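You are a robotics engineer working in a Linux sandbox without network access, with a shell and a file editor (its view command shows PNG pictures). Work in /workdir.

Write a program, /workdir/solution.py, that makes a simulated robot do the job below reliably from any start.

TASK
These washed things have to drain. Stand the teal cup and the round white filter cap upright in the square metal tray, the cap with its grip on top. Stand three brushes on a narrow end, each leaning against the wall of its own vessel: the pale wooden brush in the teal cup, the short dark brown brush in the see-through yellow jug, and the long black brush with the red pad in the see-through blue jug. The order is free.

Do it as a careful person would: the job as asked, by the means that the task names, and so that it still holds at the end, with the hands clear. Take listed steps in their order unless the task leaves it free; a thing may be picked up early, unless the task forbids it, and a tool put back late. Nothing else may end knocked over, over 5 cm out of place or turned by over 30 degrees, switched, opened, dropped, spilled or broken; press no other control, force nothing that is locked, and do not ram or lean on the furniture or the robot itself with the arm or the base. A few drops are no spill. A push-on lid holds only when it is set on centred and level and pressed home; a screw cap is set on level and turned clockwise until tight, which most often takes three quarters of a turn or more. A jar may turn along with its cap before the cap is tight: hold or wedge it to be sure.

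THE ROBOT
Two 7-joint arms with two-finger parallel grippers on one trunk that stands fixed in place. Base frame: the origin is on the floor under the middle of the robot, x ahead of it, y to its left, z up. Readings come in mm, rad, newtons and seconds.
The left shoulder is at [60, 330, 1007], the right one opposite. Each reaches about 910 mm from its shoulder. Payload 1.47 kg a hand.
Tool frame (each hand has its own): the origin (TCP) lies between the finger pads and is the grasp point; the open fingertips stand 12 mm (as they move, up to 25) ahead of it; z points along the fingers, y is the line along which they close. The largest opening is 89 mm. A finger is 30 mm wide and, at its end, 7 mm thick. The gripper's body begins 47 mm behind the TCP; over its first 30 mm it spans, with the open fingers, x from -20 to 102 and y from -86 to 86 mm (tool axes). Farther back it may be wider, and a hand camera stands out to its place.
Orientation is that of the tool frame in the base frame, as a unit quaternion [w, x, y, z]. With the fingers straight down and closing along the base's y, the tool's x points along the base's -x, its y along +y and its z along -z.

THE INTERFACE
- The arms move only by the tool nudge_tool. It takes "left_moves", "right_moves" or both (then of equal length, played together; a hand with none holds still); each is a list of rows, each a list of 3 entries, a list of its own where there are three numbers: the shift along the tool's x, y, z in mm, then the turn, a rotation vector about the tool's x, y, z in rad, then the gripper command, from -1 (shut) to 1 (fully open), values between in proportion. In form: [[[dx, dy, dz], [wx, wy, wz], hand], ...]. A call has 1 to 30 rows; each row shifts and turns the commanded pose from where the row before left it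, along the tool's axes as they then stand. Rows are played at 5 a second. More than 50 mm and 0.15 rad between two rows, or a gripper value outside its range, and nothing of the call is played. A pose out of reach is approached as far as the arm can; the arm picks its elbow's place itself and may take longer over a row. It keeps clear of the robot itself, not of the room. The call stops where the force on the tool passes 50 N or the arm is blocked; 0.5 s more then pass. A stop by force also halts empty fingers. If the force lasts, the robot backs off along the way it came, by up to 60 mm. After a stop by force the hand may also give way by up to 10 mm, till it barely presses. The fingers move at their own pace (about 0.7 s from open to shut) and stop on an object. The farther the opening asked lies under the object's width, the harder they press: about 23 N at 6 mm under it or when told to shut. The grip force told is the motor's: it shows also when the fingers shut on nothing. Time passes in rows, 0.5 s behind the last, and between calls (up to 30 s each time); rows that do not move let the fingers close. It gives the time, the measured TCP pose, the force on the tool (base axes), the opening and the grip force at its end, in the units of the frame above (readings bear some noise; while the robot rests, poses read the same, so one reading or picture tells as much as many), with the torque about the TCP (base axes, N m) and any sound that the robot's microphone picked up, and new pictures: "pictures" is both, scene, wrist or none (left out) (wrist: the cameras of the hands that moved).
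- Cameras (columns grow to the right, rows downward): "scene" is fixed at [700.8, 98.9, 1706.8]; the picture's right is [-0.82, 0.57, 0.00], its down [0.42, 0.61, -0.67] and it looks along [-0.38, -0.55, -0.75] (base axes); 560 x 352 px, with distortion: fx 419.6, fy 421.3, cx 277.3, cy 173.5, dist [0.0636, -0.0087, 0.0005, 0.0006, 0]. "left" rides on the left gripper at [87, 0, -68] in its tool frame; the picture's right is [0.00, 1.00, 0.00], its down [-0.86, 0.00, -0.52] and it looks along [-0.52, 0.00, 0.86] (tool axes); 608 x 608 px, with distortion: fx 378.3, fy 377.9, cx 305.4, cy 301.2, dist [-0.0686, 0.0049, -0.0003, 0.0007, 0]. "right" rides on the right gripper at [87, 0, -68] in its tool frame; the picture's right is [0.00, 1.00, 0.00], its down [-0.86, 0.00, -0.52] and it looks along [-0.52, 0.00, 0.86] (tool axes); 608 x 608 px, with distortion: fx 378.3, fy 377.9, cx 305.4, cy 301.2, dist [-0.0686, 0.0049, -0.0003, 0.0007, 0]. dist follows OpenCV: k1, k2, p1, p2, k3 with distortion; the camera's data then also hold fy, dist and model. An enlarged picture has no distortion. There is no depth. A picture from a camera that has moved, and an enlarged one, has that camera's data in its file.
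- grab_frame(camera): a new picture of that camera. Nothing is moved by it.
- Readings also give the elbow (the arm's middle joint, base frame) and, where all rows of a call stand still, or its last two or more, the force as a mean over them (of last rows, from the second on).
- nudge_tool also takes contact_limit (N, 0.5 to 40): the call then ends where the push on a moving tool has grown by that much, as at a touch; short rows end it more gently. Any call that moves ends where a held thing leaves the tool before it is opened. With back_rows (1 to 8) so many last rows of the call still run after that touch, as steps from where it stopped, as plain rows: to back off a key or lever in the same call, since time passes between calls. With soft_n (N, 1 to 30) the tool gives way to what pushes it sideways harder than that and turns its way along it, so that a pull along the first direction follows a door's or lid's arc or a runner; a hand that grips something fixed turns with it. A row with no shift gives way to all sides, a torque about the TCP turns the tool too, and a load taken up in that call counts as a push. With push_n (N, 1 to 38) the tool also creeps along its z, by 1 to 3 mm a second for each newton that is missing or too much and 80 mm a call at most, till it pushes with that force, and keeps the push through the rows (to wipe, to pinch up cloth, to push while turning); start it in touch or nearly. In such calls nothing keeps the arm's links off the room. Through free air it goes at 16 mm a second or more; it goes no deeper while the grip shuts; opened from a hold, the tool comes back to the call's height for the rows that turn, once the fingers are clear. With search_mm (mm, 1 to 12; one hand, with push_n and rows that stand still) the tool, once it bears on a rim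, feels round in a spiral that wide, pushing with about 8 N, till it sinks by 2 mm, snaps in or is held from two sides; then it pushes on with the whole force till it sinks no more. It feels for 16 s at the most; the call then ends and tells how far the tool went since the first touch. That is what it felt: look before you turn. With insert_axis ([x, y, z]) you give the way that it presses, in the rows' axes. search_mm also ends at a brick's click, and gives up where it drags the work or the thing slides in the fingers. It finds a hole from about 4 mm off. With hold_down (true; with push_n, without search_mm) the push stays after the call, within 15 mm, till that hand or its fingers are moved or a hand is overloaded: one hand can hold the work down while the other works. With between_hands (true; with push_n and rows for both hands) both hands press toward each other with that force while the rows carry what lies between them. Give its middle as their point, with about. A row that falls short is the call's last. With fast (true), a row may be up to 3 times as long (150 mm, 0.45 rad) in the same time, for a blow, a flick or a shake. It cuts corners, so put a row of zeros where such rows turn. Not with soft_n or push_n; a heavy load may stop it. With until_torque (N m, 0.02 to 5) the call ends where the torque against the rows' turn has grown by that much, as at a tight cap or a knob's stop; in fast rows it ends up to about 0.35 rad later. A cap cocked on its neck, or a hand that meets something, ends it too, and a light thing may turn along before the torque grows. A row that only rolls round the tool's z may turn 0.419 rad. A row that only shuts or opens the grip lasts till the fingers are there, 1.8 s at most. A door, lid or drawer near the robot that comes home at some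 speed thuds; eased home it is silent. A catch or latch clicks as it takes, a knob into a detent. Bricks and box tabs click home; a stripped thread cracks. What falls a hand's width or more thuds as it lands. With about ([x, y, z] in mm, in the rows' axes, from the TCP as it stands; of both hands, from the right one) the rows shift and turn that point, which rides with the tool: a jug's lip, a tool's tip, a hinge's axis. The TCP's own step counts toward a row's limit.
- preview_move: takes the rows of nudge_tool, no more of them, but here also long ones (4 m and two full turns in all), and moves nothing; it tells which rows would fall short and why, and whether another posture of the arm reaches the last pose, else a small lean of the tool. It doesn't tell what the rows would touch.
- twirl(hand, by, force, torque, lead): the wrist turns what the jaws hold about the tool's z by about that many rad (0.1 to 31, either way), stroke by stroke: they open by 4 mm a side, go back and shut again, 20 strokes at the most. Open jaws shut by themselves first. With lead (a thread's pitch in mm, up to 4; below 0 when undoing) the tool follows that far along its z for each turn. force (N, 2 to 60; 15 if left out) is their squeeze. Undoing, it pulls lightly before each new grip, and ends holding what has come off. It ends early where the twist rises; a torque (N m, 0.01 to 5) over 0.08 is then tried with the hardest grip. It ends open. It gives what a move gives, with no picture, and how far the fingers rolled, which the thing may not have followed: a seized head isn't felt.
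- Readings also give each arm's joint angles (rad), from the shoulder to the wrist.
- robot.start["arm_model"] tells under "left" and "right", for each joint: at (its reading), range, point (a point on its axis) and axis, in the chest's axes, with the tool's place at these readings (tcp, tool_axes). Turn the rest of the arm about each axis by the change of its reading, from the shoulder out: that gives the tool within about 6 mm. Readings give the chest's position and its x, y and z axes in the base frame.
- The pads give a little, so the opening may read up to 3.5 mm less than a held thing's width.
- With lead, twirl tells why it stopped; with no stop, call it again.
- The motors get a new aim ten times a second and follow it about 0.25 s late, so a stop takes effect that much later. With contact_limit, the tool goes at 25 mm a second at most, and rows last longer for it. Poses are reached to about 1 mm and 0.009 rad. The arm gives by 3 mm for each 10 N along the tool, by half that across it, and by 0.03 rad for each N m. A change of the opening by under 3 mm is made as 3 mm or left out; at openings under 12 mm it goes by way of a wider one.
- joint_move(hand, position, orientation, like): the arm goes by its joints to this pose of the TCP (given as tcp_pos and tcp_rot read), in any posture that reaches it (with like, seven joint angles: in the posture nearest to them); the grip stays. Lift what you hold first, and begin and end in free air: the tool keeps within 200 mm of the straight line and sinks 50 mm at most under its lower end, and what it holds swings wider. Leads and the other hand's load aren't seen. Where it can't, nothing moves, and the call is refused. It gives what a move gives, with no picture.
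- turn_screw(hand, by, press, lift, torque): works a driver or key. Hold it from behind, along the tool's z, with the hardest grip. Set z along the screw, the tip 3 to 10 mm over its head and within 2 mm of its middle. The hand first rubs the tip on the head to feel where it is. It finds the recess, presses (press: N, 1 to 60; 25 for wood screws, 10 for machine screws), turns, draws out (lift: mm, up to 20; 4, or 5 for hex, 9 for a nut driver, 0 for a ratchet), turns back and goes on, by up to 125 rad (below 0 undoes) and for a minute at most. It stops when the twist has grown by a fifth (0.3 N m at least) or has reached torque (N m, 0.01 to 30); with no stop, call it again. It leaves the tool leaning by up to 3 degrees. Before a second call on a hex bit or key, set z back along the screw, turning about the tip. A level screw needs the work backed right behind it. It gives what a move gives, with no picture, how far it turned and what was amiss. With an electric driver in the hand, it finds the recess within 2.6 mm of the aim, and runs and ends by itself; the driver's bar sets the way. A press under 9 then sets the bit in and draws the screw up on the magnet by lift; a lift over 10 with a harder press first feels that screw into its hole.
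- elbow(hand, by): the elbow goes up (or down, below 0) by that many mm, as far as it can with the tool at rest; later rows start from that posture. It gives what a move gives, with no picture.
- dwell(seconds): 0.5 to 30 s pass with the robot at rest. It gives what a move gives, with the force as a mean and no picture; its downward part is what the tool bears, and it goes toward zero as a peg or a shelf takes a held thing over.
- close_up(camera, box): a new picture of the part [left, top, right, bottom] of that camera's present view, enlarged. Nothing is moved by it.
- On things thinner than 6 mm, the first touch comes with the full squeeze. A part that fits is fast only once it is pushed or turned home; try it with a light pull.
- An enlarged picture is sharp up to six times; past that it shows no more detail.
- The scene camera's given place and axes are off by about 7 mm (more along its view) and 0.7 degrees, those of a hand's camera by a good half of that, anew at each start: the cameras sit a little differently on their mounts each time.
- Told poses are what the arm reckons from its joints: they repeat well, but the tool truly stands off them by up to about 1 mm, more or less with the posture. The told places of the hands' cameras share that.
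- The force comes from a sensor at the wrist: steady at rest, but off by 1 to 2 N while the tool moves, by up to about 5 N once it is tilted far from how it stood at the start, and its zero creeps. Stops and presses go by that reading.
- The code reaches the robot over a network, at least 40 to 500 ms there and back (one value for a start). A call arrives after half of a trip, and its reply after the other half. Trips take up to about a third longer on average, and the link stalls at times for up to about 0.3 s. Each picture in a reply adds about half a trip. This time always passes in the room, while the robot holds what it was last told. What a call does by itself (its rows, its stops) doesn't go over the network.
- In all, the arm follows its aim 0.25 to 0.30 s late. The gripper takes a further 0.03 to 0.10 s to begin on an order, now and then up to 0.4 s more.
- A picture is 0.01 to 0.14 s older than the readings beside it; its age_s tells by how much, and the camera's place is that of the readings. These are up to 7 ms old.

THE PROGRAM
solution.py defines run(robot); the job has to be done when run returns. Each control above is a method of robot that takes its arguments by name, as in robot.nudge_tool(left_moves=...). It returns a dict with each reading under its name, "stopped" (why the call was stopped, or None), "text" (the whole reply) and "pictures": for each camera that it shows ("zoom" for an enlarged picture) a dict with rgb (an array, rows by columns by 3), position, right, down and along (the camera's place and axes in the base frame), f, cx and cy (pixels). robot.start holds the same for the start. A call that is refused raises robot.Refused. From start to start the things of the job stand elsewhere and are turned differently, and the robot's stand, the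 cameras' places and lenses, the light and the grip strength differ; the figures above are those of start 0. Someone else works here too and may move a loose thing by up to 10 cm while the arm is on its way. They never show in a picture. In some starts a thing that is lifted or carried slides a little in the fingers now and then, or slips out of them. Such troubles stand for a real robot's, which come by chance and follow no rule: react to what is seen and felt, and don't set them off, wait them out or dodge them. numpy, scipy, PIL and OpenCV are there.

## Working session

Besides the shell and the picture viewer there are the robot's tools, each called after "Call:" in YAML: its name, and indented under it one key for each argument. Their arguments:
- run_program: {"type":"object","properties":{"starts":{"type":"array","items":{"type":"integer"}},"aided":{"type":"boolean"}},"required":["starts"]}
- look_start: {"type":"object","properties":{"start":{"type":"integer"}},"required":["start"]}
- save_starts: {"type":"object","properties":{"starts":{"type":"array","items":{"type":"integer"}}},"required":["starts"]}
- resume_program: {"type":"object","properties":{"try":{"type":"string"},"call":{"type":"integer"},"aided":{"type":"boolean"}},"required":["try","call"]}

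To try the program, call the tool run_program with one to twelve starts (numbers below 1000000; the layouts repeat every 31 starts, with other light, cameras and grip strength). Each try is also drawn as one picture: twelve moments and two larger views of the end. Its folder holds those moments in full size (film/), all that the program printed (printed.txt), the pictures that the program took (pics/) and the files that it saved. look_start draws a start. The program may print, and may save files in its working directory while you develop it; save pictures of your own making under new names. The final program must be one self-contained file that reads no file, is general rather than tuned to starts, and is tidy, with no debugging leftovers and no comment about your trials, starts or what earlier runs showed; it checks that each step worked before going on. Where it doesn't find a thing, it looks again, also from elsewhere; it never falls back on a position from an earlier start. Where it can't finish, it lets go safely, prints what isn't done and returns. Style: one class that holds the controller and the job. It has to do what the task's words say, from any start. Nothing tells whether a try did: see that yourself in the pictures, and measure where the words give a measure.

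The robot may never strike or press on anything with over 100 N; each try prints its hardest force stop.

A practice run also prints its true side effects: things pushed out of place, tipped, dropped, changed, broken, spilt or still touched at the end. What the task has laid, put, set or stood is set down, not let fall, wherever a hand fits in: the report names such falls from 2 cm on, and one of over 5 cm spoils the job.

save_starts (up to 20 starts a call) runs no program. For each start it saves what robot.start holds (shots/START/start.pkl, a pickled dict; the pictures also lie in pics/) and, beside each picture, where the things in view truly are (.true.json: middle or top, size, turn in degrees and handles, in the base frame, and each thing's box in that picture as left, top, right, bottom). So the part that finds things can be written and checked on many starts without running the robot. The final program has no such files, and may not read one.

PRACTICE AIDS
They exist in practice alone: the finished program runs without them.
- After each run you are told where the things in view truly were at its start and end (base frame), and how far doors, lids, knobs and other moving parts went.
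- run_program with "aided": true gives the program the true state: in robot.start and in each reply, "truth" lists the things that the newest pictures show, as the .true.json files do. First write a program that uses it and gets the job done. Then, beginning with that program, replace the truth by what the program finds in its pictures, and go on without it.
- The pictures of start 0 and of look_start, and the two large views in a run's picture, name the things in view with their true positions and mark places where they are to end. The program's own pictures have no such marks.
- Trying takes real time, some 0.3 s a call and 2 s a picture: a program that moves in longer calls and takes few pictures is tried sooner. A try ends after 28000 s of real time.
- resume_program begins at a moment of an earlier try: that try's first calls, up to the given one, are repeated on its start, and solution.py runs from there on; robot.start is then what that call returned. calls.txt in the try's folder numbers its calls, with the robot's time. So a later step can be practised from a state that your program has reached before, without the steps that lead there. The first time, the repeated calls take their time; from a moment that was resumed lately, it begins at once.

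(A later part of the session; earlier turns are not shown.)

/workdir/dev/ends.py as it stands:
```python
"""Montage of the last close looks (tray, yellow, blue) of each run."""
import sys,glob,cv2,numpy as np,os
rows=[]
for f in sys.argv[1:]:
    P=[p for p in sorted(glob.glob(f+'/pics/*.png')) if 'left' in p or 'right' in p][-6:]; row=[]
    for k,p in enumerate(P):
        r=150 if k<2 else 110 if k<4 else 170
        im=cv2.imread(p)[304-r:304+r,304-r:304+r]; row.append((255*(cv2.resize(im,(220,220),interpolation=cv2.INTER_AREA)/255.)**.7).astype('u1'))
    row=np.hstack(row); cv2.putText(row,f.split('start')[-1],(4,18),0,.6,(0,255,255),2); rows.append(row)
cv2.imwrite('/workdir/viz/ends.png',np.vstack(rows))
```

View /workdir/viz/ends.png

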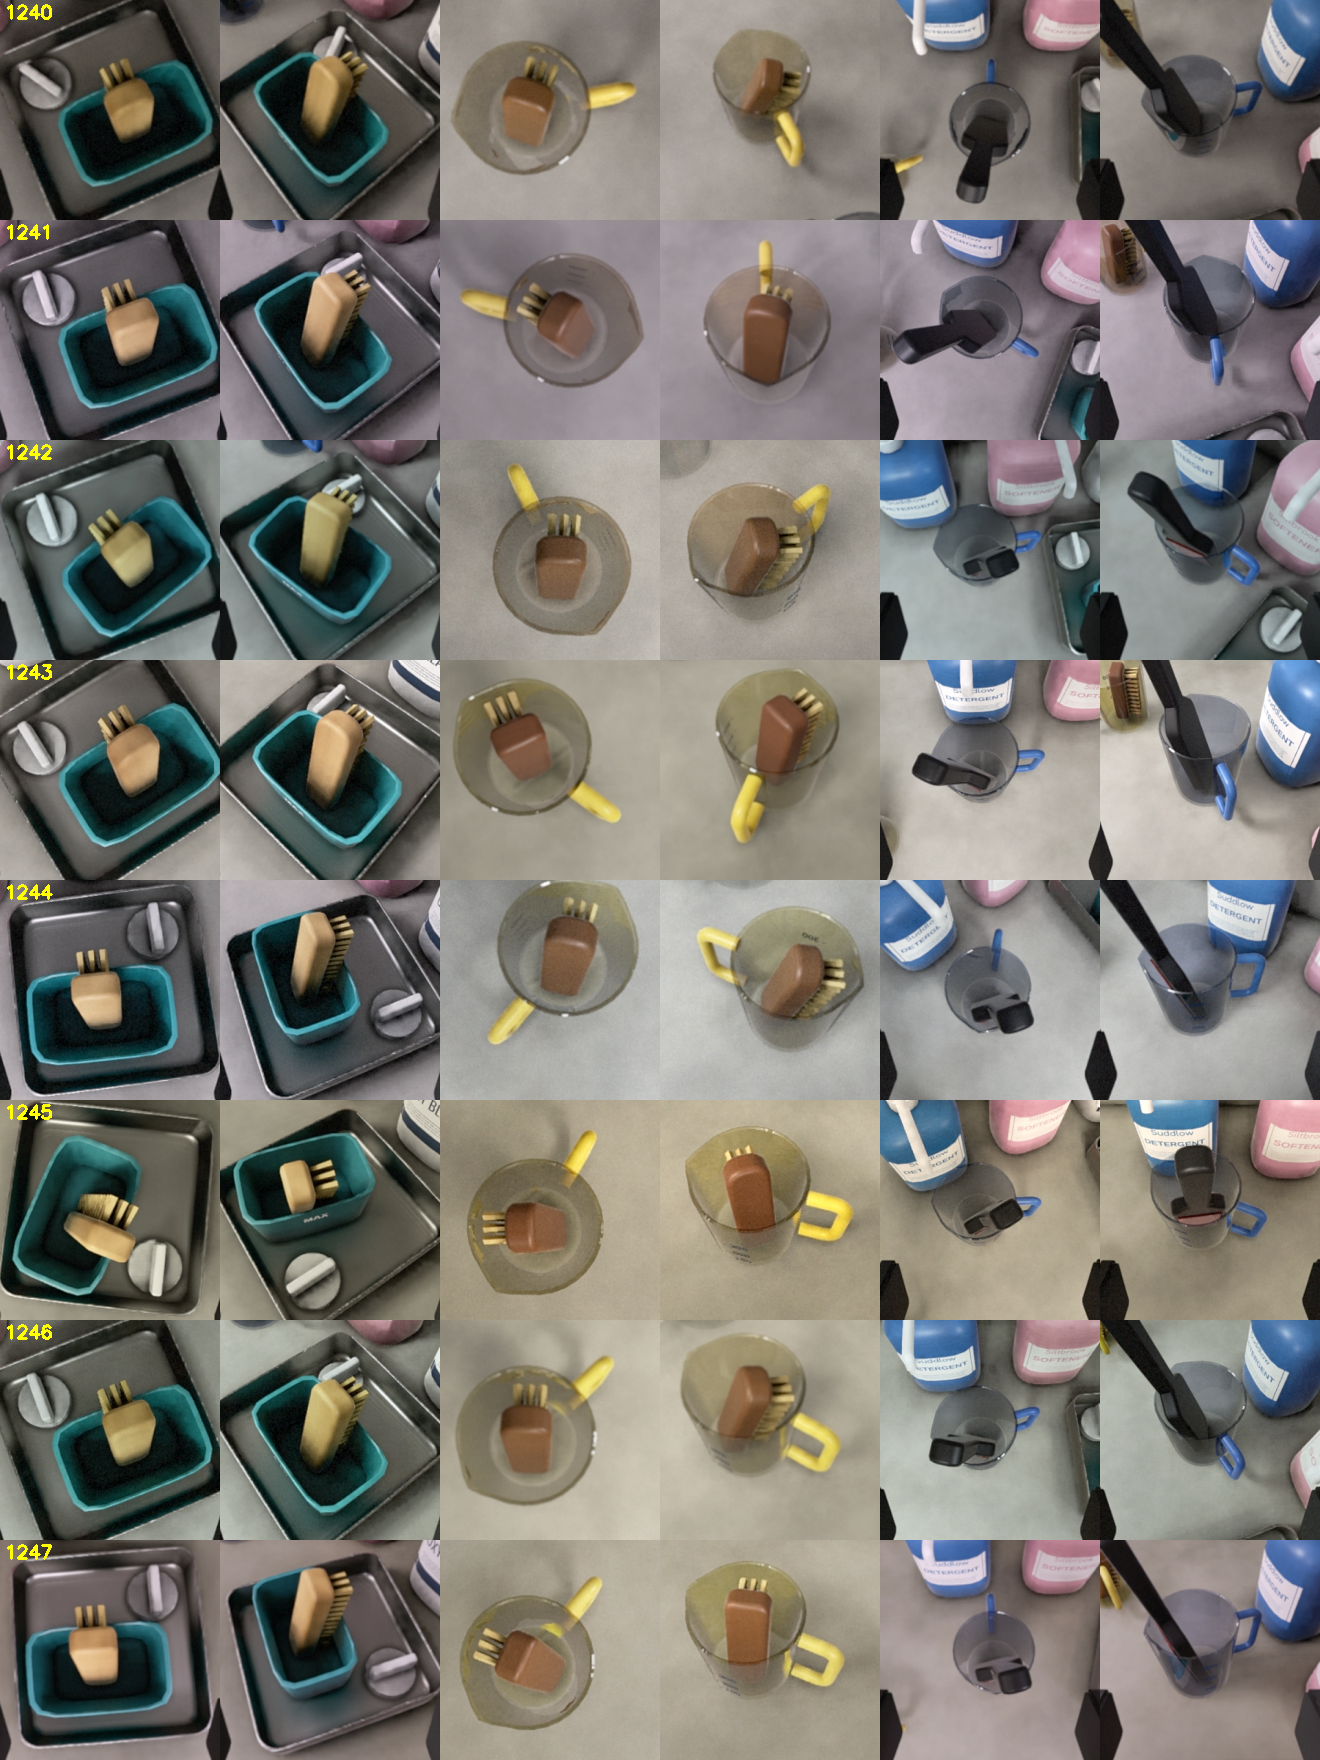

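```bash
cd /workdir && ls runs/029_start1241; head -c 1500 runs/029_start1241/calls.txt; echo; cat dev/events.sh; sed -n 1380,1628p solution.py
```

```text
calls.txt
film
film.png
pics
printed.txt
solution.py
1 6.9 s nudge_tool
2 7.9 s nudge_tool
3 14.6 s nudge_tool
4 15.6 s nudge_tool
5 15.6 s grab_frame
6 16.3 s close_up
7 16.4 s close_up
8 16.5 s close_up
9 20.5 s nudge_tool
10 20.5 s grab_frame
11 23.4 s nudge_tool
12 23.4 s grab_frame
13 26.8 s nudge_tool
14 28.0 s joint_move
15 31.1 s nudge_tool
16 31.2 s grab_frame
17 34.1 s nudge_tool
18 34.1 s grab_frame
19 36.6 s nudge_tool
20 36.7 s grab_frame
21 40.6 s nudge_tool
22 68.7 s nudge_tool
23 68.8 s grab_frame
24 75.6 s nudge_tool
25 76.6 s nudge_tool
26 76.6 s grab_frame
27 80.8 s nudge_tool
28 82.6 s joint_move
29 86.1 s nudge_tool
30 86.2 s grab_frame
31 93.0 s nudge_tool
32 94.0 s nudge_tool
33 94.1 s grab_frame
34 97.9 s nudge_tool
35 99.8 s joint_move
36 109.0 s nudge_tool
37 109.0 s grab_frame
38 109.1 s close_up
39 110.4 s nudge_tool
40 114.4 s nudge_tool
41 114.4 s grab_frame
42 114.6 s close_up
43 116.4 s nudge_tool
44 117.7 s nudge_tool
45 122.5 s nudge_tool
46 122.5 s grab_frame
47 122.7 s close_up
48 124.2 s nudge_tool
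49 127.5 s nudge_tool
50 127.6 s grab_frame
51 127.7 s close_up
52 129.4 s nudge_tool
53 132.7 s nudge_tool
54 133.8 s nudge_tool
55 135.8 s nudge_tool
56 139.3 s nudge_tool
57 139.4 s close_up
58 142.6 s nudge_tool
59 142.6 s grab_frame
60 146.7 s nudge_tool
61 146.7 s grab_frame
62 150.5 s nudge_tool
63 151.8 s joint_move
64 153.4 s close_up
65 153.5 s close_up
66 153.6 s close_up
67 163.0 s nudge_tool
68 163.1 s grab_frame
69 163.2 s close_up
70 164.3 s nudge_tool
71 168.4 s nudge_tool
72 168.4
for f in "$@"; do echo == $f; grep -E "RECOVER|LOST|TRAVEL|STOP|DROPPED|NOT DONE|take False|replan|Trace|Error|Not done|shift inf|REFUSED|->None|touch=False|dz-?([5-9]|[1-9][0-9])\." $f/log.txt | cut -c1-100; done
        """Search for a thing that may have fallen: first round place, then all over the counter."""
        views = self.look_at(place, (360, 0, 85), (380, 50, 60), (380, -50, 60))
        stay = self.relocated(views, name)[0] if name in self.at else 0
        match, T = self.fallen(views, name, shift(place), (200, 200))
        if match < SEEN and stay < GLIMPSED:
            views = self.overview() + self.look_around(((0, 75), (0, 75), (0, 75)))
            match, T = self.fallen(views, name, self.at[ROOM] @ shift(WORK_MIDDLE), WORK_HALF)
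        if match >= max(SEEN, stay + 0.1):
            self.at[name] = T
        elif stay < GLIMPSED:
            self.at.pop(name, None)

    def inspect(self, first, *others):
        """Look at things that stand together from near by, and search for those that aren't where they were."""
        views = self.look_at(self.middle(first), (300, -25, 85), (320, 40, 60))
        for name in (first, *others):
            place = self.middle(name)
            if self.at[name][2, 2] < LEVEL and not (name in LEANS and self.is_in(name)):
                del self.at[name]  # it may have rolled on
            if name not in self.at or not self.locate(views, name):
                self.recover(name, place)

    def review(self):
        """From afar, check that nothing has been moved, and look closely at what has."""
        self.park_both()
        views = self.overview()
        for name in [name for name in self.at if name != ROOM and not self.is_in(name)]:
            match, T = self.relocated(views, name)
            if match >= SEEN and self.differ(name, T, self.at[name]) > 15:
                self.inspect(name, *self.contents(name))

    # ------------------------------------------------------------ handling

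    def park_both(self):
        for hand in HANDS:
            self.park(hand)

    def glance(self, hand, name):
        """Views of a thing by a hand as it stands and by the scene camera."""
        return [self.snap(hand), *self.zoom(self.middle(name), 170)]

    def still_held(self):
        """Whether the load is still in the fingers. If not, it is looked for below them."""
        load, place = self.load, self.middle(self.load.name)
        if self.state["stopped"]:
            self.play(load.hand, [], still=5)
        if self.width(load.hand) > 0.45 * load.width:
            return True
        self.load = None
        del self.at[load.name]
        self.line(load.hand, shift(60 * Z) @ self.tool(load.hand), contact_limit=8)
        self.recover(load.name, place * [1, 1, 0] + (self.table + 20) * Z)
        return False

    def take(self, name, taking):
        """Grip a thing and lift it, looking before and after the way down. Returns whether it is held.

        These looks may mislead; once they have raised a false alarm, only a plain one counts.
        """
        hand, planned, wary = taking.hand, self.at[name], not self.misses(name)
        self.tries.append(Record(name=name, pose=planned, tool=taking.tools[1]))
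        self.grip[hand], sure = taking.opening, SEEN if wary else PLAIN
        if self.travel(hand, taking.tools[0], taking.postures[0]):
            return False
        match, T = self.relocated(self.glance(hand, name), name)
        moved = self.differ(name, T, planned) > 10
        if match >= sure:
            self.note(name, T)
        if (moved or match < GLIMPSED) and (wary or match >= sure):
            self.inspect(name, *self.contents(name))
            return False
        before, tool, lifted = self.at[name] @ inverse(planned) @ taking.tools
        self.line(hand, before, still=0)
        touched = self.line(hand, tool, step=10, still=2, contact_limit=5)
        match, T = self.relocated(self.glance(hand, name), name)
        if match >= sure and self.differ(name, T, self.at[name]) > 14:
            self.note(name, T)
        elif not touched:
            self.set_grip(hand, 0)
            if abs(self.width(hand) - taking.width) < min(0.65 * taking.width, 7):
                riders = {inner: inverse(self.at[name]) @ self.at[inner] for inner in self.contents(name)}
                self.load = Record(name=name, hand=hand, width=self.width(hand), riders=riders,
                                   pose=inverse(self.tool(hand)) @ self.at[name])
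                self.line(hand, lifted, step=15)
                return self.still_held()
            self.set_grip(hand, taking.opening)
        self.line(hand, before, step=12)
        self.inspect(name, *self.contents(name))
        return False

    def replan(self, seats, vessel):
        """The best placing for the load as it is held now; seats right below it are preferred."""
        load = self.load
        hold = Record(hand=load.hand, tool=inverse(load.pose), width=load.width, cost=0,
                      postures=[self.joints(load.hand)])
        for seat in seats:
            distance, angle = apart(seat.way[0], self.at[load.name])
            seat.cost += min(distance / 25 + 5 * angle, 1.5)
        return self.placing(load.name, [hold], seats, vessel)

    def look_at_seat(self, move):
        """Locate the load and its vessel, and adapt the move's way.

        Returns how far the way's end has shifted: infinitely far if the vessel is gone.
        """
        load, vessel, end = self.load, move.vessel, move.tools[2]
        views = self.glance(load.hand, load.name)
        self.locate_load(views)
        if vessel:
            was, (match, T) = self.at[vessel], self.relocated(views, vessel)
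            if self.in_view(views, vessel, T) and match >= self.proof(views, vessel, T):
                self.note(vessel, T)
            elif self.in_view(views, vessel, was) and self.match(views, vessel, was) < GLIMPSED:
                return np.inf
            move.seat.way = self.at[vessel] @ inverse(was) @ move.seat.way
        tools = move.seat.way @ inverse(load.pose)
        move.tools = np.array([*tools, shift((move.tools[3] - end)[:3, 3]) @ tools[2]])
        distance, angle = apart(end, tools[2])
        return distance + 60 * angle

    def put(self, move):
        """Set the load down at its seat, looking before and on the way down; failing that, take it back."""
        hand, name = self.load.hand, self.load.name
        origin = self.tool(hand), self.joints(hand)
        for _ in range(6):
            stop = self.travel(hand, move.tools[0], move.postures[0])
            if not self.still_held():
                return
            change = self.look_at_seat(move)
            if change < 8 and not stop:
                above = move.tools[0]
                self.line(hand, above, still=0)
                stop = self.line(hand, move.tools[1], step=10, still=2, contact_limit=5)
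                if not self.still_held():
                    return
                change = self.look_at_seat(move)
                if change < 12 and not stop:
                    self.line(hand, shift((HOVER - 2) * Z) @ move.tools[2], step=3)
                    self.line(hand, shift(-40 * Z) @ move.tools[2], step=1, contact_limit=3)
                    self.release((move.tools[3] - move.tools[2])[:3, 3])
                    self.inspect(*filter(None, (move.vessel, name)))
                    return
                self.line(hand, above, step=12)
                if not self.still_held():
                    return
            if np.isinf(change):
                break
            move = move.vessel and self.replan(self.seats(name), move.vessel)
            move = move or self.replan(self.counter_seats(name), None)
            if move is None:
                break
        self.travel(hand, *origin)
        if self.still_held():
            self.let_go()
        self.inspect(VESSEL[name], *self.contents(VESSEL[name]))

    def release(self, away):
        """Open the fingers as far as there is room, and draw them back by the shift away."""
        load, hand = self.load, self.load.hand
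        leaving = np.array([shift(share * away) @ self.tool(hand) for share in (0, 0.15, 0.35, 0.6, 1)])
        tree = self.obstacles(hand)
        spare = next((s for s in (22, 14, 9) if self.hand_room(tree, leaving, load.width + s).min() > 0.8), 5)
        self.load = None
        for more in (0, 4, 8):
            self.set_grip(hand, min(max(load.width, self.width(hand)) + (more or spare), OPEN))
            if self.width(hand) > load.width + min(spare - 2.5, 6):
                break
        self.line(hand, leaving[-1], step=10)

    def let_go(self):
        """Set the load down on whatever is below it."""
        hand, name = self.load.hand, self.load.name
        drop = carry(self.at[name], MODELS[name].corners)[:, 2].min() - self.table
        self.line(hand, shift(-max(drop + 8, 2) * Z) @ self.tool(hand), step=2.5, contact_limit=3)
        self.release(-60 * self.tool(hand)[:3, 2])
        self.inspect(name)

    # ------------------------------------------------------------- the job

    def is_done(self, name):
        """Whether a thing stands on its vessel's floor: upright, or on its end against the wall."""
        if not self.is_in(name):
            return False
        vessel, T = MODELS[VESSEL[name]], inverse(self.at[VESSEL[name]]) @ self.at[name]
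        points = carry(T, MODELS[name].points)
        if abs(points[:, 2].min() - vessel.floor) > 8:
            return False
        if name not in LEANS:
            return T[2, 2] > np.cos(8 * DEG) and not (name == CAP and self.is_in(CAP, CUP))
        on_bristles = name == PALE and T[2, 2] > np.sin(20 * DEG)  # there it rests without the wall
        if on_bristles or not np.cos(42 * DEG) < abs(T[2, 0]) < np.cos(4 * DEG):
            return False
        upper = points[(points[:, 2] > vessel.rim / 2) & (points[:, 2] < vessel.rim)]
        return beyond(vessel.walls, upper).max() > -7

    def next_move(self, names):
        """The first of the things that can go straight to its vessel, else one that can after a detour."""
        for planner, name in product((self.plan, self.detour), names):
            move = planner(name)
            if move:
                return name, move
        return None, None

    def check_all(self):
        """Look closely at everything once more, and search for what is missing."""
        for vessel in (TRAY, YELLOW, BLUE):
            if vessel in self.at:
                self.inspect(vessel, *self.contents(vessel))
        for name in MODELS:
            if name not in self.at:
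                self.recover(name, self.spots()[1])
            elif name in VESSEL and not self.is_in(name):
                self.inspect(name)

    def work(self):
        self.survey()
        checked = False
        while True:
            tries = Counter(t.name for t in self.tries)
            todo = [name for name, vessel in VESSEL.items() if name in self.at and vessel in self.at
                    and tries[name] < 7 and not self.is_done(name) and (vessel != CUP or self.is_done(CUP))]
            name, move = self.next_move(todo)
            if move:
                if self.take(name, move.hold):
                    self.put(move)
                self.review()
            elif checked:
                return
            else:
                self.check_all()
            checked = not move

    def finish(self):
        """Leave the hands empty and clear, and say what isn't done."""
        if self.load:
            self.let_go()
        self.park_both()
        for name, vessel in VESSEL.items():
            if not self.is_done(name):
                print(f"Not done: the {name} does not stand in the {vessel}.")


def run(robot):
    drainer = Drainer(robot)
    try:
        drainer.work()
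    except Exception as error:  # whatever stops the work, the hands still have to let go
        print(f"The work was broken off: {error!r}")
    drainer.finish()
```

Call:
run_program:
  starts: [1248,1249,1250,1251,1252,1253,1254,1255]

```text
start 1248: the program ran to its end; ended at 472 s after 215 calls; force stops 0; side effects: none; picture: runs/030_start1248/film.png
truly, at the start (base frame, mm): clothes brush middle [540.0, -94.0, 902.0], turned 90.0 degrees; catch jug middle [788.0, 0.0, 949.0], turned -85.0 degrees; suede brush middle [613.0, 54.0, 912.0], turned 93.0 degrees; measuring jug middle [766.0, 179.0, 941.0], turned -42.0 degrees; steam water cup middle [650.0, -106.0, 924.0], turned 0.0 degrees; steel tray middle [771.0, -323.0, 914.0], turned -76.0 degrees; pump filter middle [576.0, -340.0, 910.0], turned 80.0 degrees; collar brush middle [570.0, -266.0, 912.0], turned 0.0 degrees
truly, at the end (base frame, mm): clothes brush middle [757.0, 8.0, 1006.0], turned -158.0 degrees; catch jug middle [788.0, 1.0, 949.0], turned -85.0 degrees; suede brush middle [759.0, 192.0, 943.0], turned 18.0 degrees; measuring jug middle [767.0, 178.0, 941.0], turned -42.0 degrees; steam water cup middle [748.0, -341.0, 928.0], turned -77.0 degrees; steel tray middle [771.0, -323.0, 914.0], turned -76.0 degrees; pump filter middle [814.0, -255.0, 914.0], turned -166.0 degrees; collar brush middle [765.0, -338.0, 958.0], turned -167.0 degrees
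truly, parts that move: detergent pump slides from 0 (shut) to 18 (open) mm: -0 at the start, -0 to -0 on the way, -0 at the end; softener pump slides from 0 (shut) to 18 (open) mm: -0 at the start, -0 to -0 on the way, -0 at the end; water distiller switch turns from -7 (shut) to 7 (open) degrees: -7 at the start, -7 to -7 on the way, -7 at the end; water distiller head turns from 0 (shut) to 100 (open) degrees: -0 at the start, -0 to -0 on the way, -0 at the end; dial turns from 0 (shut) to 355 (open) degrees: 0 at the start, 0 to 0 on the way, 0 at the end; oxy bleach pump slides from 0 (shut) to 18 (open) mm: -0 at the start, -0 to -0 on the way, -0 at the end; top rag chest drawer slides from 0 (shut) to 475 (open) mm: 0 at the start, 0 to 0 on the way, 0 at the end; second rag chest drawer slides from 0 (shut) to 475 (open) mm: 0 at the start, 0 to 0 on the way, 0 at the end

start 1249: the program ran to its end; ended at 509 s after 218 calls; force stops 0; side effects: none; picture: runs/030_start1249/film.png
truly, at the start (base frame, mm): clothes brush middle [532.0, -41.0, 915.0], turned 89.0 degrees; catch jug middle [809.0, -24.0, 962.0], turned 111.0 degrees; suede brush middle [634.0, 101.0, 926.0], turned -47.0 degrees; measuring jug middle [706.0, 280.0, 955.0], turned -62.0 degrees; steam water cup middle [642.0, -55.0, 938.0], turned -1.0 degrees; steel tray middle [767.0, -283.0, 927.0], turned -170.0 degrees; pump filter middle [569.0, -291.0, 924.0], turned -125.0 degrees; collar brush middle [560.0, -214.0, 926.0], turned -1.0 degrees
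truly, at the end (base frame, mm): clothes brush middle [788.0, -26.0, 1029.0], turned 153.0 degrees; catch jug middle [809.0, -24.0, 962.0], turned 111.0 degrees; suede brush middle [704.0, 301.0, 957.0], turned -152.0 degrees; measuring jug middle [706.0, 280.0, 955.0], turned -62.0 degrees; steam water cup middle [742.0, -301.0, 942.0], turned -80.0 degrees; steel tray middle [767.0, -283.0, 927.0], turned -170.0 degrees; pump filter middle [814.0, -218.0, 928.0], turned -170.0 degrees; collar brush middle [759.0, -299.0, 971.0], turned -170.0 degrees; denim patch middle [267.0, -607.0, 906.0], its own corners [[200.0, -682.0, 906.0], [337.0, -673.0, 907.0], [332.0, -536.0, 906.0], [196.0, -545.0, 908.0]], 100% lying open; descaling vinegar bottle cap middle [554.0, -694.0, 1105.0], turned -151.0 degrees
truly, parts that move: dial turns from 0 (shut) to 355 (open) degrees: 0 at the start, 0 to 0 on the way, 0 at the end; detergent pump slides from 0 (shut) to 18 (open) mm: -0 at the start, -0 to -0 on the way, -0 at the end; softener pump slides from 0 (shut) to 18 (open) mm: -0 at the start, -0 to -0 on the way, -0 at the end; water distiller switch turns from -7 (shut) to 7 (open) degrees: -7 at the start, -7 to -7 on the way, -7 at the end; oxy bleach pump slides from 0 (shut) to 18 (open) mm: -0 at the start, -0 to -0 on the way, -0 at the end; water distiller head turns from 0 (shut) to 100 (open) degrees: -0 at the start, -0 to -0 on the way, -0 at the end; top rag chest drawer slides from 0 (shut) to 475 (open) mm: 0 at the start, 0 to 0 on the way, 0 at the end; second rag chest drawer slides from 0 (shut) to 475 (open) mm: 0 at the start, 0 to 0 on the way, 0 at the end

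start 1250: the program ran to its end; ended at 384 s after 195 calls; force stops 0; side effects: none; picture: runs/030_start1250/film.png
truly, at the start (base frame, mm): clothes brush middle [370.0, -447.0, 904.0], turned 46.0 degrees; catch jug middle [616.0, -561.0, 951.0], turned -145.0 degrees; suede brush middle [554.0, -411.0, 914.0], turned 155.0 degrees; measuring jug middle [671.0, -358.0, 943.0], turned -60.0 degrees; steam water cup middle [441.0, -532.0, 926.0], turned -44.0 degrees; steel tray middle [403.0, -745.0, 916.0], turned -44.0 degrees; pump filter middle [165.0, -612.0, 912.0], turned -31.0 degrees; collar brush middle [272.0, -592.0, 914.0], turned -44.0 degrees
truly, at the end (base frame, mm): clothes brush middle [603.0, -561.0, 1018.0], turned -160.0 degrees; catch jug middle [616.0, -561.0, 951.0], turned -145.0 degrees; suede brush middle [671.0, -343.0, 946.0], turned -1.0 degrees; measuring jug middle [672.0, -358.0, 943.0], turned -59.0 degrees; steam water cup middle [382.0, -707.0, 930.0], turned -134.0 degrees; steel tray middle [403.0, -745.0, 916.0], turned -44.0 degrees; pump filter middle [482.0, -747.0, 916.0], turned 165.0 degrees; collar brush middle [393.0, -719.0, 959.0], turned -44.0 degrees
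truly, parts that move: detergent pump slides from 0 (shut) to 18 (open) mm: -0 at the start, -0 to -0 on the way, -0 at the end; softener pump slides from 0 (shut) to 18 (open) mm: -0 at the start, -0 to -0 on the way, -0 at the end; dial turns from 0 (shut) to 355 (open) degrees: 0 at the start, 0 to 0 on the way, 0 at the end; oxy bleach pump slides from 0 (shut) to 18 (open) mm: -0 at the start, -0 to -0 on the way, -0 at the end; top rag chest drawer slides from 0 (shut) to 475 (open) mm: 0 at the start, 0 to 0 on the way, 0 at the end; second rag chest drawer slides from 0 (shut) to 475 (open) mm: 0 at the start, 0 to 0 on the way, 0 at the end; water distiller switch turns from -7 (shut) to 7 (open) degrees: -7 at the start, -7 to -7 on the way, -7 at the end; water distiller head turns from 0 (shut) to 100 (open) degrees: -0 at the start, -0 to -0 on the way, -0 at the end

start 1251: the program ran to its end; ended at 451 s after 219 calls; force stops 0; side effects: none; picture: runs/030_start1251/film.png
truly, at the start (base frame, mm): clothes brush middle [531.0, -32.0, 908.0], turned 91.0 degrees; catch jug middle [797.0, -18.0, 955.0], turned -82.0 degrees; suede brush middle [659.0, 126.0, 918.0], turned 164.0 degrees; measuring jug middle [684.0, 264.0, 948.0], turned 58.0 degrees; steam water cup middle [641.0, -41.0, 931.0], turned 1.0 degrees; steel tray middle [776.0, -288.0, 920.0], turned -2.0 degrees; pump filter middle [577.0, -293.0, 916.0], turned 1.0 degrees; collar brush middle [565.0, -203.0, 918.0], turned 1.0 degrees
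truly, at the end (base frame, mm): clothes brush middle [762.0, 11.0, 1022.0], turned 162.0 degrees; catch jug middle [795.0, -17.0, 955.0], turned -83.0 degrees; suede brush middle [680.0, 252.0, 950.0], turned 28.0 degrees; measuring jug middle [684.0, 264.0, 948.0], turned 58.0 degrees; steam water cup middle [750.0, -275.0, 935.0], turned -92.0 degrees; steel tray middle [776.0, -288.0, 920.0], turned -2.0 degrees; pump filter middle [831.0, -347.0, 920.0], turned -2.0 degrees; collar brush middle [766.0, -276.0, 964.0], turned 178.0 degrees; denim patch middle [286.0, -606.0, 899.0], its own corners [[222.0, -684.0, 898.0], [359.0, -669.0, 900.0], [349.0, -532.0, 899.0], [213.0, -546.0, 901.0]], 100% lying open; descaling vinegar bottle cap middle [576.0, -683.0, 1098.0], turned -149.0 degrees
truly, parts that move: dial turns from 0 (shut) to 355 (open) degrees: 0 at the start, 0 to 0 on the way, 0 at the end; detergent pump slides from 0 (shut) to 18 (open) mm: -0 at the start, -0 to -0 on the way, -0 at the end; softener pump slides from 0 (shut) to 18 (open) mm: -0 at the start, -0 to -0 on the way, -0 at the end; water distiller switch turns from -7 (shut) to 7 (open) degrees: -7 at the start, -7 to -7 on the way, -7 at the end; oxy bleach pump slides from 0 (shut) to 18 (open) mm: -0 at the start, -0 to -0 on the way, -0 at the end; water distiller head turns from 0 (shut) to 100 (open) degrees: -0 at the start, -0 to -0 on the way, -0 at the end; top rag chest drawer slides from 0 (shut) to 475 (open) mm: 0 at the start, 0 to 0 on the way, 0 at the end; second rag chest drawer slides from 0 (shut) to 475 (open) mm: 0 at the start, 0 to 0 on the way, 0 at the end

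start 1252: the program ran to its end; ended at 516 s after 263 calls; force stops 0; side effects: none; picture: runs/030_start1252/film.png
truly, at the start (base frame, mm): clothes brush middle [603.0, -13.0, 917.0], turned 96.0 degrees; catch jug middle [870.0, 73.0, 964.0], turned -167.0 degrees; suede brush middle [707.0, 104.0, 927.0], turned -118.0 degrees; measuring jug middle [785.0, 251.0, 956.0], turned -141.0 degrees; steam water cup middle [713.0, -13.0, 939.0], turned 6.0 degrees; steel tray middle [854.0, -226.0, 929.0], turned -160.0 degrees; pump filter middle [651.0, -265.0, 925.0], turned 178.0 degrees; collar brush middle [621.0, -182.0, 927.0], turned -4.0 degrees
truly, at the end (base frame, mm): clothes brush middle [856.0, 70.0, 1031.0], turned -166.0 degrees; catch jug middle [870.0, 73.0, 964.0], turned -167.0 degrees; suede brush middle [806.0, 267.0, 959.0], turned 26.0 degrees; measuring jug middle [785.0, 251.0, 956.0], turned -141.0 degrees; steam water cup middle [836.0, -205.0, 943.0], turned 6.0 degrees; steel tray middle [854.0, -226.0, 929.0], turned -160.0 degrees; pump filter middle [820.0, -297.0, 929.0], turned -159.0 degrees; collar brush middle [875.0, -202.0, 973.0], turned -174.0 degrees; denim patch middle [410.0, -607.0, 908.0], its own corners [[352.0, -690.0, 907.0], [487.0, -663.0, 909.0], [465.0, -528.0, 908.0], [331.0, -554.0, 909.0]], 100% lying open
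truly, parts that move: detergent pump slides from 0 (shut) to 18 (open) mm: -0 at the start, -0 to -0 on the way, -0 at the end; softener pump slides from 0 (shut) to 18 (open) mm: -0 at the start, -0 to -0 on the way, -0 at the end; water distiller switch turns from -7 (shut) to 7 (open) degrees: -7 at the start, -7 to -7 on the way, -7 at the end; dial turns from 0 (shut) to 355 (open) degrees: 0 at the start, 0 to 0 on the way, 0 at the end; oxy bleach pump slides from 0 (shut) to 18 (open) mm: -0 at the start, -0 to -0 on the way, -0 at the end; top rag chest drawer slides from 0 (shut) to 475 (open) mm: 0 at the start, 0 to 0 on the way, 0 at the end; second rag chest drawer slides from 0 (shut) to 475 (open) mm: 0 at the start, 0 to 0 on the way, 0 at the end; water distiller head turns from 0 (shut) to 100 (open) degrees: -0 at the start, -0 to -0 on the way, -0 at the end

start 1253: the program ran to its end; ended at 671 s after 263 calls; force stops 0; side effects: none; picture: runs/030_start1253/film.png
truly, at the start (base frame, mm): clothes brush middle [510.0, -65.0, 915.0], turned 89.0 degrees; catch jug middle [788.0, -56.0, 962.0], turned -116.0 degrees; suede brush middle [612.0, 12.0, 925.0], turned -3.0 degrees; measuring jug middle [675.0, 165.0, 955.0], turned 107.0 degrees; steam water cup middle [620.0, -81.0, 938.0], turned -1.0 degrees; steel tray middle [735.0, -264.0, 927.0], turned -1.0 degrees; pump filter middle [551.0, -308.0, 923.0], turned 106.0 degrees; collar brush middle [468.0, -261.0, 925.0], turned 91.0 degrees
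truly, at the end (base frame, mm): clothes brush middle [768.0, -48.0, 1029.0], turned -161.0 degrees; catch jug middle [788.0, -56.0, 962.0], turned -115.0 degrees; suede brush middle [694.0, 153.0, 958.0], turned 144.0 degrees; measuring jug middle [679.0, 168.0, 955.0], turned 101.0 degrees; steam water cup middle [711.0, -277.0, 942.0], turned -77.0 degrees; steel tray middle [735.0, -264.0, 927.0], turned -1.0 degrees; pump filter middle [794.0, -210.0, 927.0], turned 28.0 degrees; collar brush middle [726.0, -272.0, 971.0], turned -167.0 degrees
truly, parts that move: detergent pump slides from 0 (shut) to 18 (open) mm: -0 at the start, -0 to -0 on the way, -0 at the end; water distiller head turns from 0 (shut) to 100 (open) degrees: -0 at the start, -0 to -0 on the way, -0 at the end; water distiller switch turns from -7 (shut) to 7 (open) degrees: -7 at the start, -7 to -7 on the way, -7 at the end; dial turns from 0 (shut) to 355 (open) degrees: 0 at the start, 0 to 0 on the way, 0 at the end; softener pump slides from 0 (shut) to 18 (open) mm: -0 at the start, -0 to -0 on the way, -0 at the end; top rag chest drawer slides from 0 (shut) to 475 (open) mm: 0 at the start, 0 to 0 on the way, 0 at the end; oxy bleach pump slides from 0 (shut) to 18 (open) mm: -0 at the start, -0 to -0 on the way, -0 at the end; second rag chest drawer slides from 0 (shut) to 475 (open) mm: 0 at the start, 0 to 0 on the way, 0 at the end

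start 1254: the program ran to its end; ended at 452 s after 215 calls; force stops 0; side effects: none; picture: runs/030_start1254/film.png
truly, at the start (base frame, mm): clothes brush middle [555.0, -12.0, 909.0], turned 93.0 degrees; catch jug middle [822.0, 10.0, 956.0], turned 3.0 degrees; suede brush middle [670.0, 101.0, 920.0], turned -49.0 degrees; measuring jug middle [724.0, 300.0, 949.0], turned 39.0 degrees; steam water cup middle [666.0, -19.0, 932.0], turned 3.0 degrees; steel tray middle [794.0, -193.0, 921.0], turned 3.0 degrees; pump filter middle [645.0, -268.0, 918.0], turned -71.0 degrees; collar brush middle [538.0, -232.0, 920.0], turned 102.0 degrees
truly, at the end (base frame, mm): clothes brush middle [830.0, 18.0, 1024.0], turned 17.0 degrees; catch jug middle [822.0, 11.0, 956.0], turned 2.0 degrees; suede brush middle [714.0, 292.0, 951.0], turned -140.0 degrees; measuring jug middle [724.0, 300.0, 949.0], turned 39.0 degrees; steam water cup middle [797.0, -175.0, 936.0], turned -42.0 degrees; steel tray middle [794.0, -193.0, 921.0], turned 3.0 degrees; pump filter middle [743.0, -252.0, 922.0], turned 3.0 degrees; collar brush middle [808.0, -163.0, 965.0], turned 48.0 degrees; denim patch middle [326.0, -593.0, 900.0], its own corners [[264.0, -672.0, 900.0], [400.0, -654.0, 901.0], [387.0, -517.0, 900.0], [251.0, -535.0, 902.0]], 100% lying open
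truly, parts that move: dial turns from 0 (shut) to 355 (open) degrees: 0 at the start, 0 to 0 on the way, 0 at the end; detergent pump slides from 0 (shut) to 18 (open) mm: -0 at the start, -0 to -0 on the way, -0 at the end; softener pump slides from 0 (shut) to 18 (open) mm: -0 at the start, -0 to -0 on the way, -0 at the end; water distiller switch turns from -7 (shut) to 7 (open) degrees: -7 at the start, -7 to -7 on the way, -7 at the end; oxy bleach pump slides from 0 (shut) to 18 (open) mm: -0 at the start, -0 to -0 on the way, -0 at the end; top rag chest drawer slides from 0 (shut) to 475 (open) mm: 0 at the start, 0 to 0 on the way, 0 at the end; second rag chest drawer slides from 0 (shut) to 475 (open) mm: 0 at the start, 0 to 0 on the way, 0 at the end; water distiller head turns from 0 (shut) to 100 (open) degrees: -0 at the start, -0 to -0 on the way, -0 at the end

start 1255: the program ran to its end; ended at 404 s after 197 calls; force stops 0; side effects: none; picture: runs/030_start1255/film.png
truly, at the start (base frame, mm): clothes brush middle [409.0, 412.0, 914.0], turned 141.0 degrees; catch jug middle [530.0, 636.0, 961.0], turned 149.0 degrees; suede brush middle [368.0, 595.0, 924.0], turned 8.0 degrees; measuring jug middle [290.0, 782.0, 953.0], turned 176.0 degrees; steam water cup middle [488.0, 489.0, 936.0], turned 51.0 degrees; steel tray middle [730.0, 421.0, 926.0], turned 145.0 degrees; pump filter middle [601.0, 239.0, 922.0], turned 30.0 degrees; collar brush middle [562.0, 326.0, 924.0], turned 51.0 degrees
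truly, at the end (base frame, mm): clothes brush middle [546.0, 594.0, 1028.0], turned -90.0 degrees; catch jug middle [530.0, 635.0, 961.0], turned 149.0 degrees; suede brush middle [314.0, 780.0, 956.0], turned 177.0 degrees; measuring jug middle [290.0, 782.0, 953.0], turned 176.0 degrees; steam water cup middle [713.0, 418.0, 940.0], turned -79.0 degrees; steel tray middle [730.0, 421.0, 926.0], turned 145.0 degrees; pump filter middle [809.0, 436.0, 926.0], turned 25.0 degrees; collar brush middle [729.0, 422.0, 970.0], turned -169.0 degrees; label printer word dial middle [560.0, -327.0, 937.0], turned to 0.0 degrees (shut 0.0, open 180.0); label printer middle [569.0, -457.0, 953.0], turned -129.0 degrees
truly, parts that move: label printer tape lid turns from 0 (shut) to 100 (open) degrees: -0 at the start, -0 to -0 on the way, -0 at the end; label printer word dial turns from 0 (shut) to 180 (open) degrees: 0 at the start, 0 to 0 on the way, 0 at the end; label printer switch turns from -7 (shut) to 7 (open) degrees: -7 at the start, -7 to -7 on the way, -7 at the end; dial turns from 0 (shut) to 355 (open) degrees: 0 at the start, 0 to 0 on the way, 0 at the end; detergent pump slides from 0 (shut) to 18 (open) mm: -0 at the start, -0 to -0 on the way, -0 at the end; softener pump slides from 0 (shut) to 18 (open) mm: -0 at the start, -0 to -0 on the way, -0 at the end; water distiller switch turns from -7 (shut) to 7 (open) degrees: -7 at the start, -7 to -7 on the way, -7 at the end; water distiller head turns from 0 (shut) to 100 (open) degrees: -0 at the start, -0 to -0 on the way, -0 at the end
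```

```bash
cd /workdir && for d in runs/030_start*; do echo "== $d"; cat $d/printed.txt; done; python dev/ends.py runs/030_start*
```

```text
== runs/030_start1248
== runs/030_start1249
== runs/030_start1250
== runs/030_start1251
== runs/030_start1252
== runs/030_start1253
== runs/030_start1254
== runs/030_start1255
```

View /workdir/viz/ends.png

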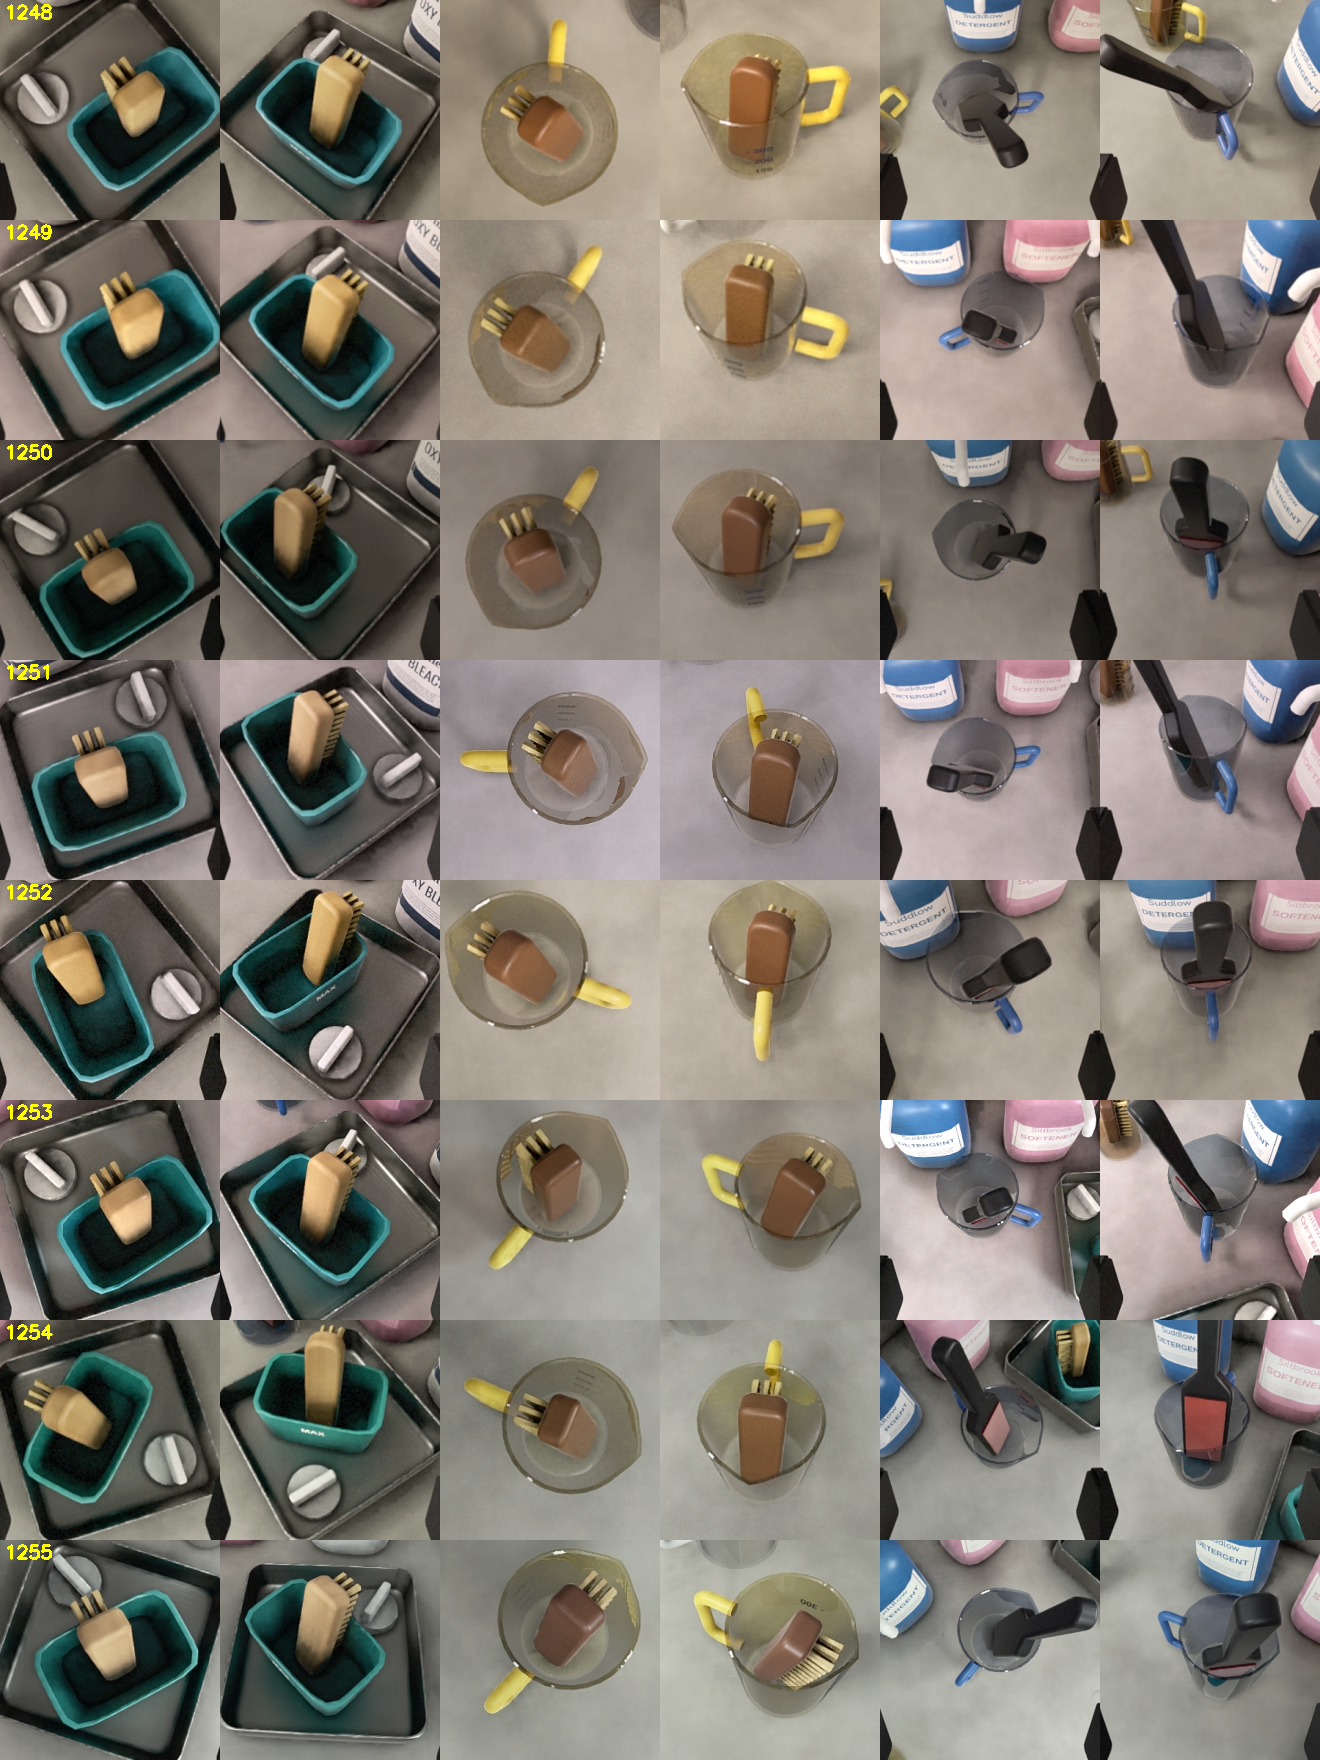

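View /workdir/runs/030_start1248/film.png

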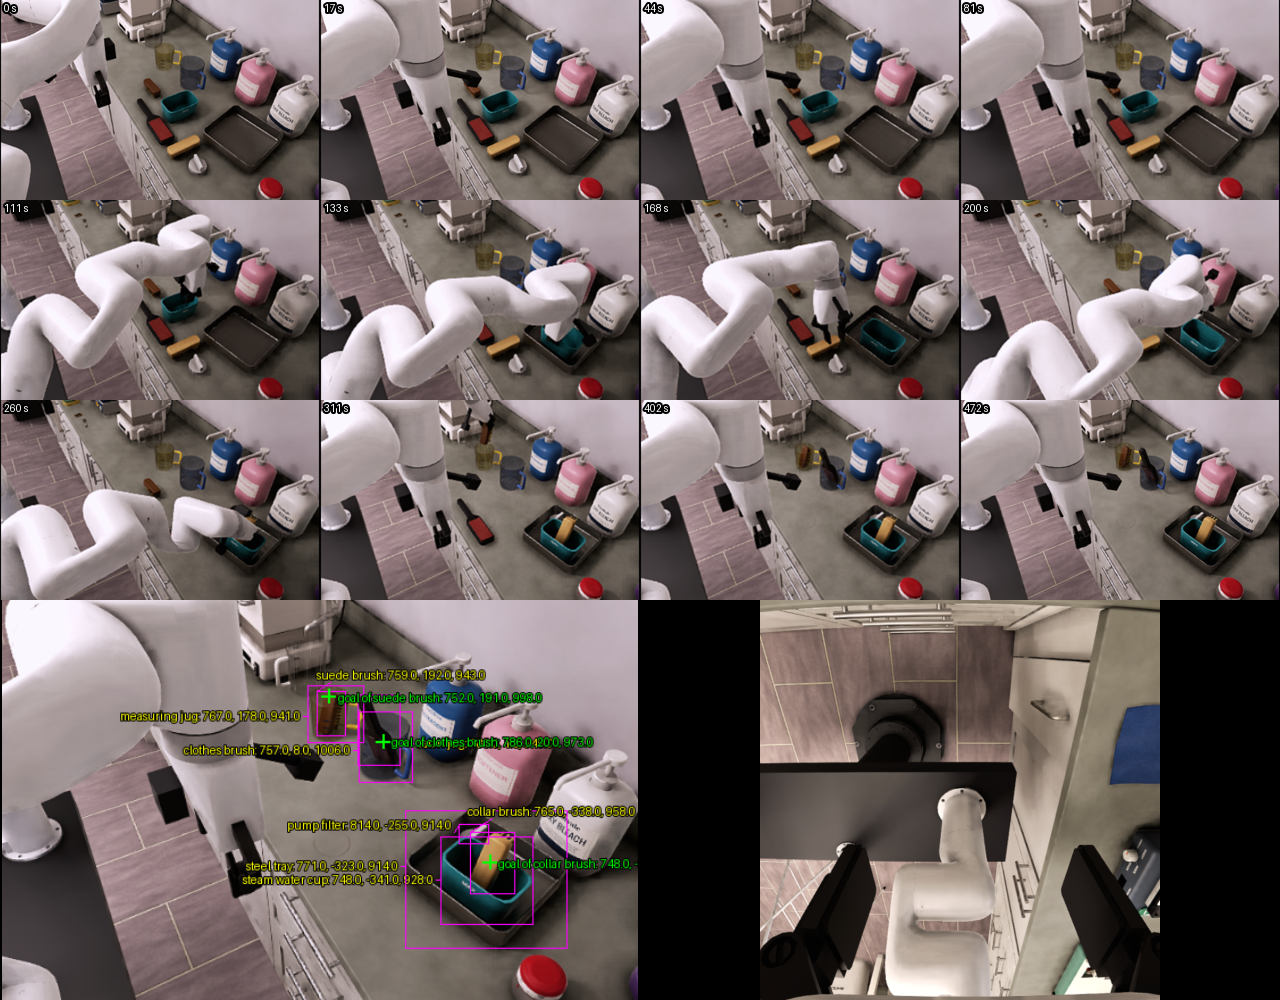

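```bash
cd /workdir && ls runs/030_start1252/pics | grep png | tr '\n' ' ' | head -c 3000; echo; ls runs/030_start1248/film
```

```text
000_left.png 000_right.png 000_scene.png 008_scene.png 009_zoom.png 010_zoom.png 011_zoom.png 013_left.png 016_left.png 021_right.png 023_right.png 029_left.png 031_left.png 036_right.png 039_right.png 044_right.png 045_zoom.png 049_right.png 050_zoom.png 055_right.png 056_zoom.png 059_right.png 060_zoom.png 068_zoom.png 071_right.png 073_right.png 077_zoom.png 078_zoom.png 079_zoom.png 082_right.png 083_zoom.png 086_right.png 087_zoom.png 092_right.png 093_zoom.png 097_right.png 098_zoom.png 105_zoom.png 107_right.png 110_right.png 113_zoom.png 114_zoom.png 115_zoom.png 119_right.png 120_zoom.png 123_right.png 124_zoom.png 130_right.png 131_zoom.png 134_right.png 135_zoom.png 143_zoom.png 146_right.png 148_right.png 151_zoom.png 152_zoom.png 153_zoom.png 156_left.png 157_zoom.png 160_left.png 161_zoom.png 166_left.png 167_zoom.png 170_left.png 171_zoom.png 179_zoom.png 181_left.png 184_left.png 187_zoom.png 188_zoom.png 189_zoom.png 192_right.png 193_zoom.png 196_right.png 197_zoom.png 201_right.png 202_zoom.png 205_right.png 206_zoom.png 214_zoom.png 216_left.png 219_left.png 221_zoom.png 222_zoom.png 223_zoom.png 225_left.png 226_zoom.png 229_left.png 230_zoom.png 234_zoom.png 236_left.png 238_left.png 241_zoom.png 242_zoom.png 243_zoom.png 245_left.png 246_zoom.png 250_left.png 251_zoom.png 255_left.png 256_zoom.png 259_left.png 260_zoom.png 267_zoom.png 269_left.png 271_left.png 275_zoom.png 276_zoom.png 277_zoom.png 278_zoom.png 280_right.png 282_right.png 285_zoom.png 288_left.png 290_left.png 293_zoom.png 295_left.png 297_left.png 
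00_0s.png
01_17s.png
02_44s.png
03_81s.png
04_111s.png
05_133s.png
06_168s.png
07_200s.png
08_260s.png
09_311s.png
10_402s.png
11_472s.png
```

```bash
cd /workdir && cat > dev/story.py <<'E'
"""All hand-camera pictures of a run after the survey, in order."""
import sys,glob,cv2,numpy as np,os
f=sys.argv[1]; a=int(sys.argv[2]) if len(sys.argv)>2 else 40; b=int(sys.argv[3]) if len(sys.argv)>3 else 9999
S=int(sys.argv[4]) if len(sys.argv)>4 else 160
P=[p for p in sorted(glob.glob(f+'/pics/*.png')) if ('left' in p or 'right' in p) and a<=int(os.path.basename(p)[:3])<=b]
T=[]
for p in P:
    im=(255*(cv2.resize(cv2.imread(p)[60:580,44:564],(S,S),interpolation=cv2.INTER_AREA)/255.)**.7).astype('u1')
    cv2.putText(im,os.path.basename(p)[:5],(2,14),0,.5,(0,255,255),1); T.append(im)
n=1440//S
while len(T)%n: T.append(np.zeros_like(T[0]))
cv2.imwrite('/workdir/viz/story_%s.png'%f.split('start')[-1],np.vstack([np.hstack(T[i:i+n]) for i in range(0,len(T),n)]))
E
for r in 029_start1241 029_start1242 030_start1252 030_start1253; do python dev/story.py runs/$r; done
```

```text
(no output)
```

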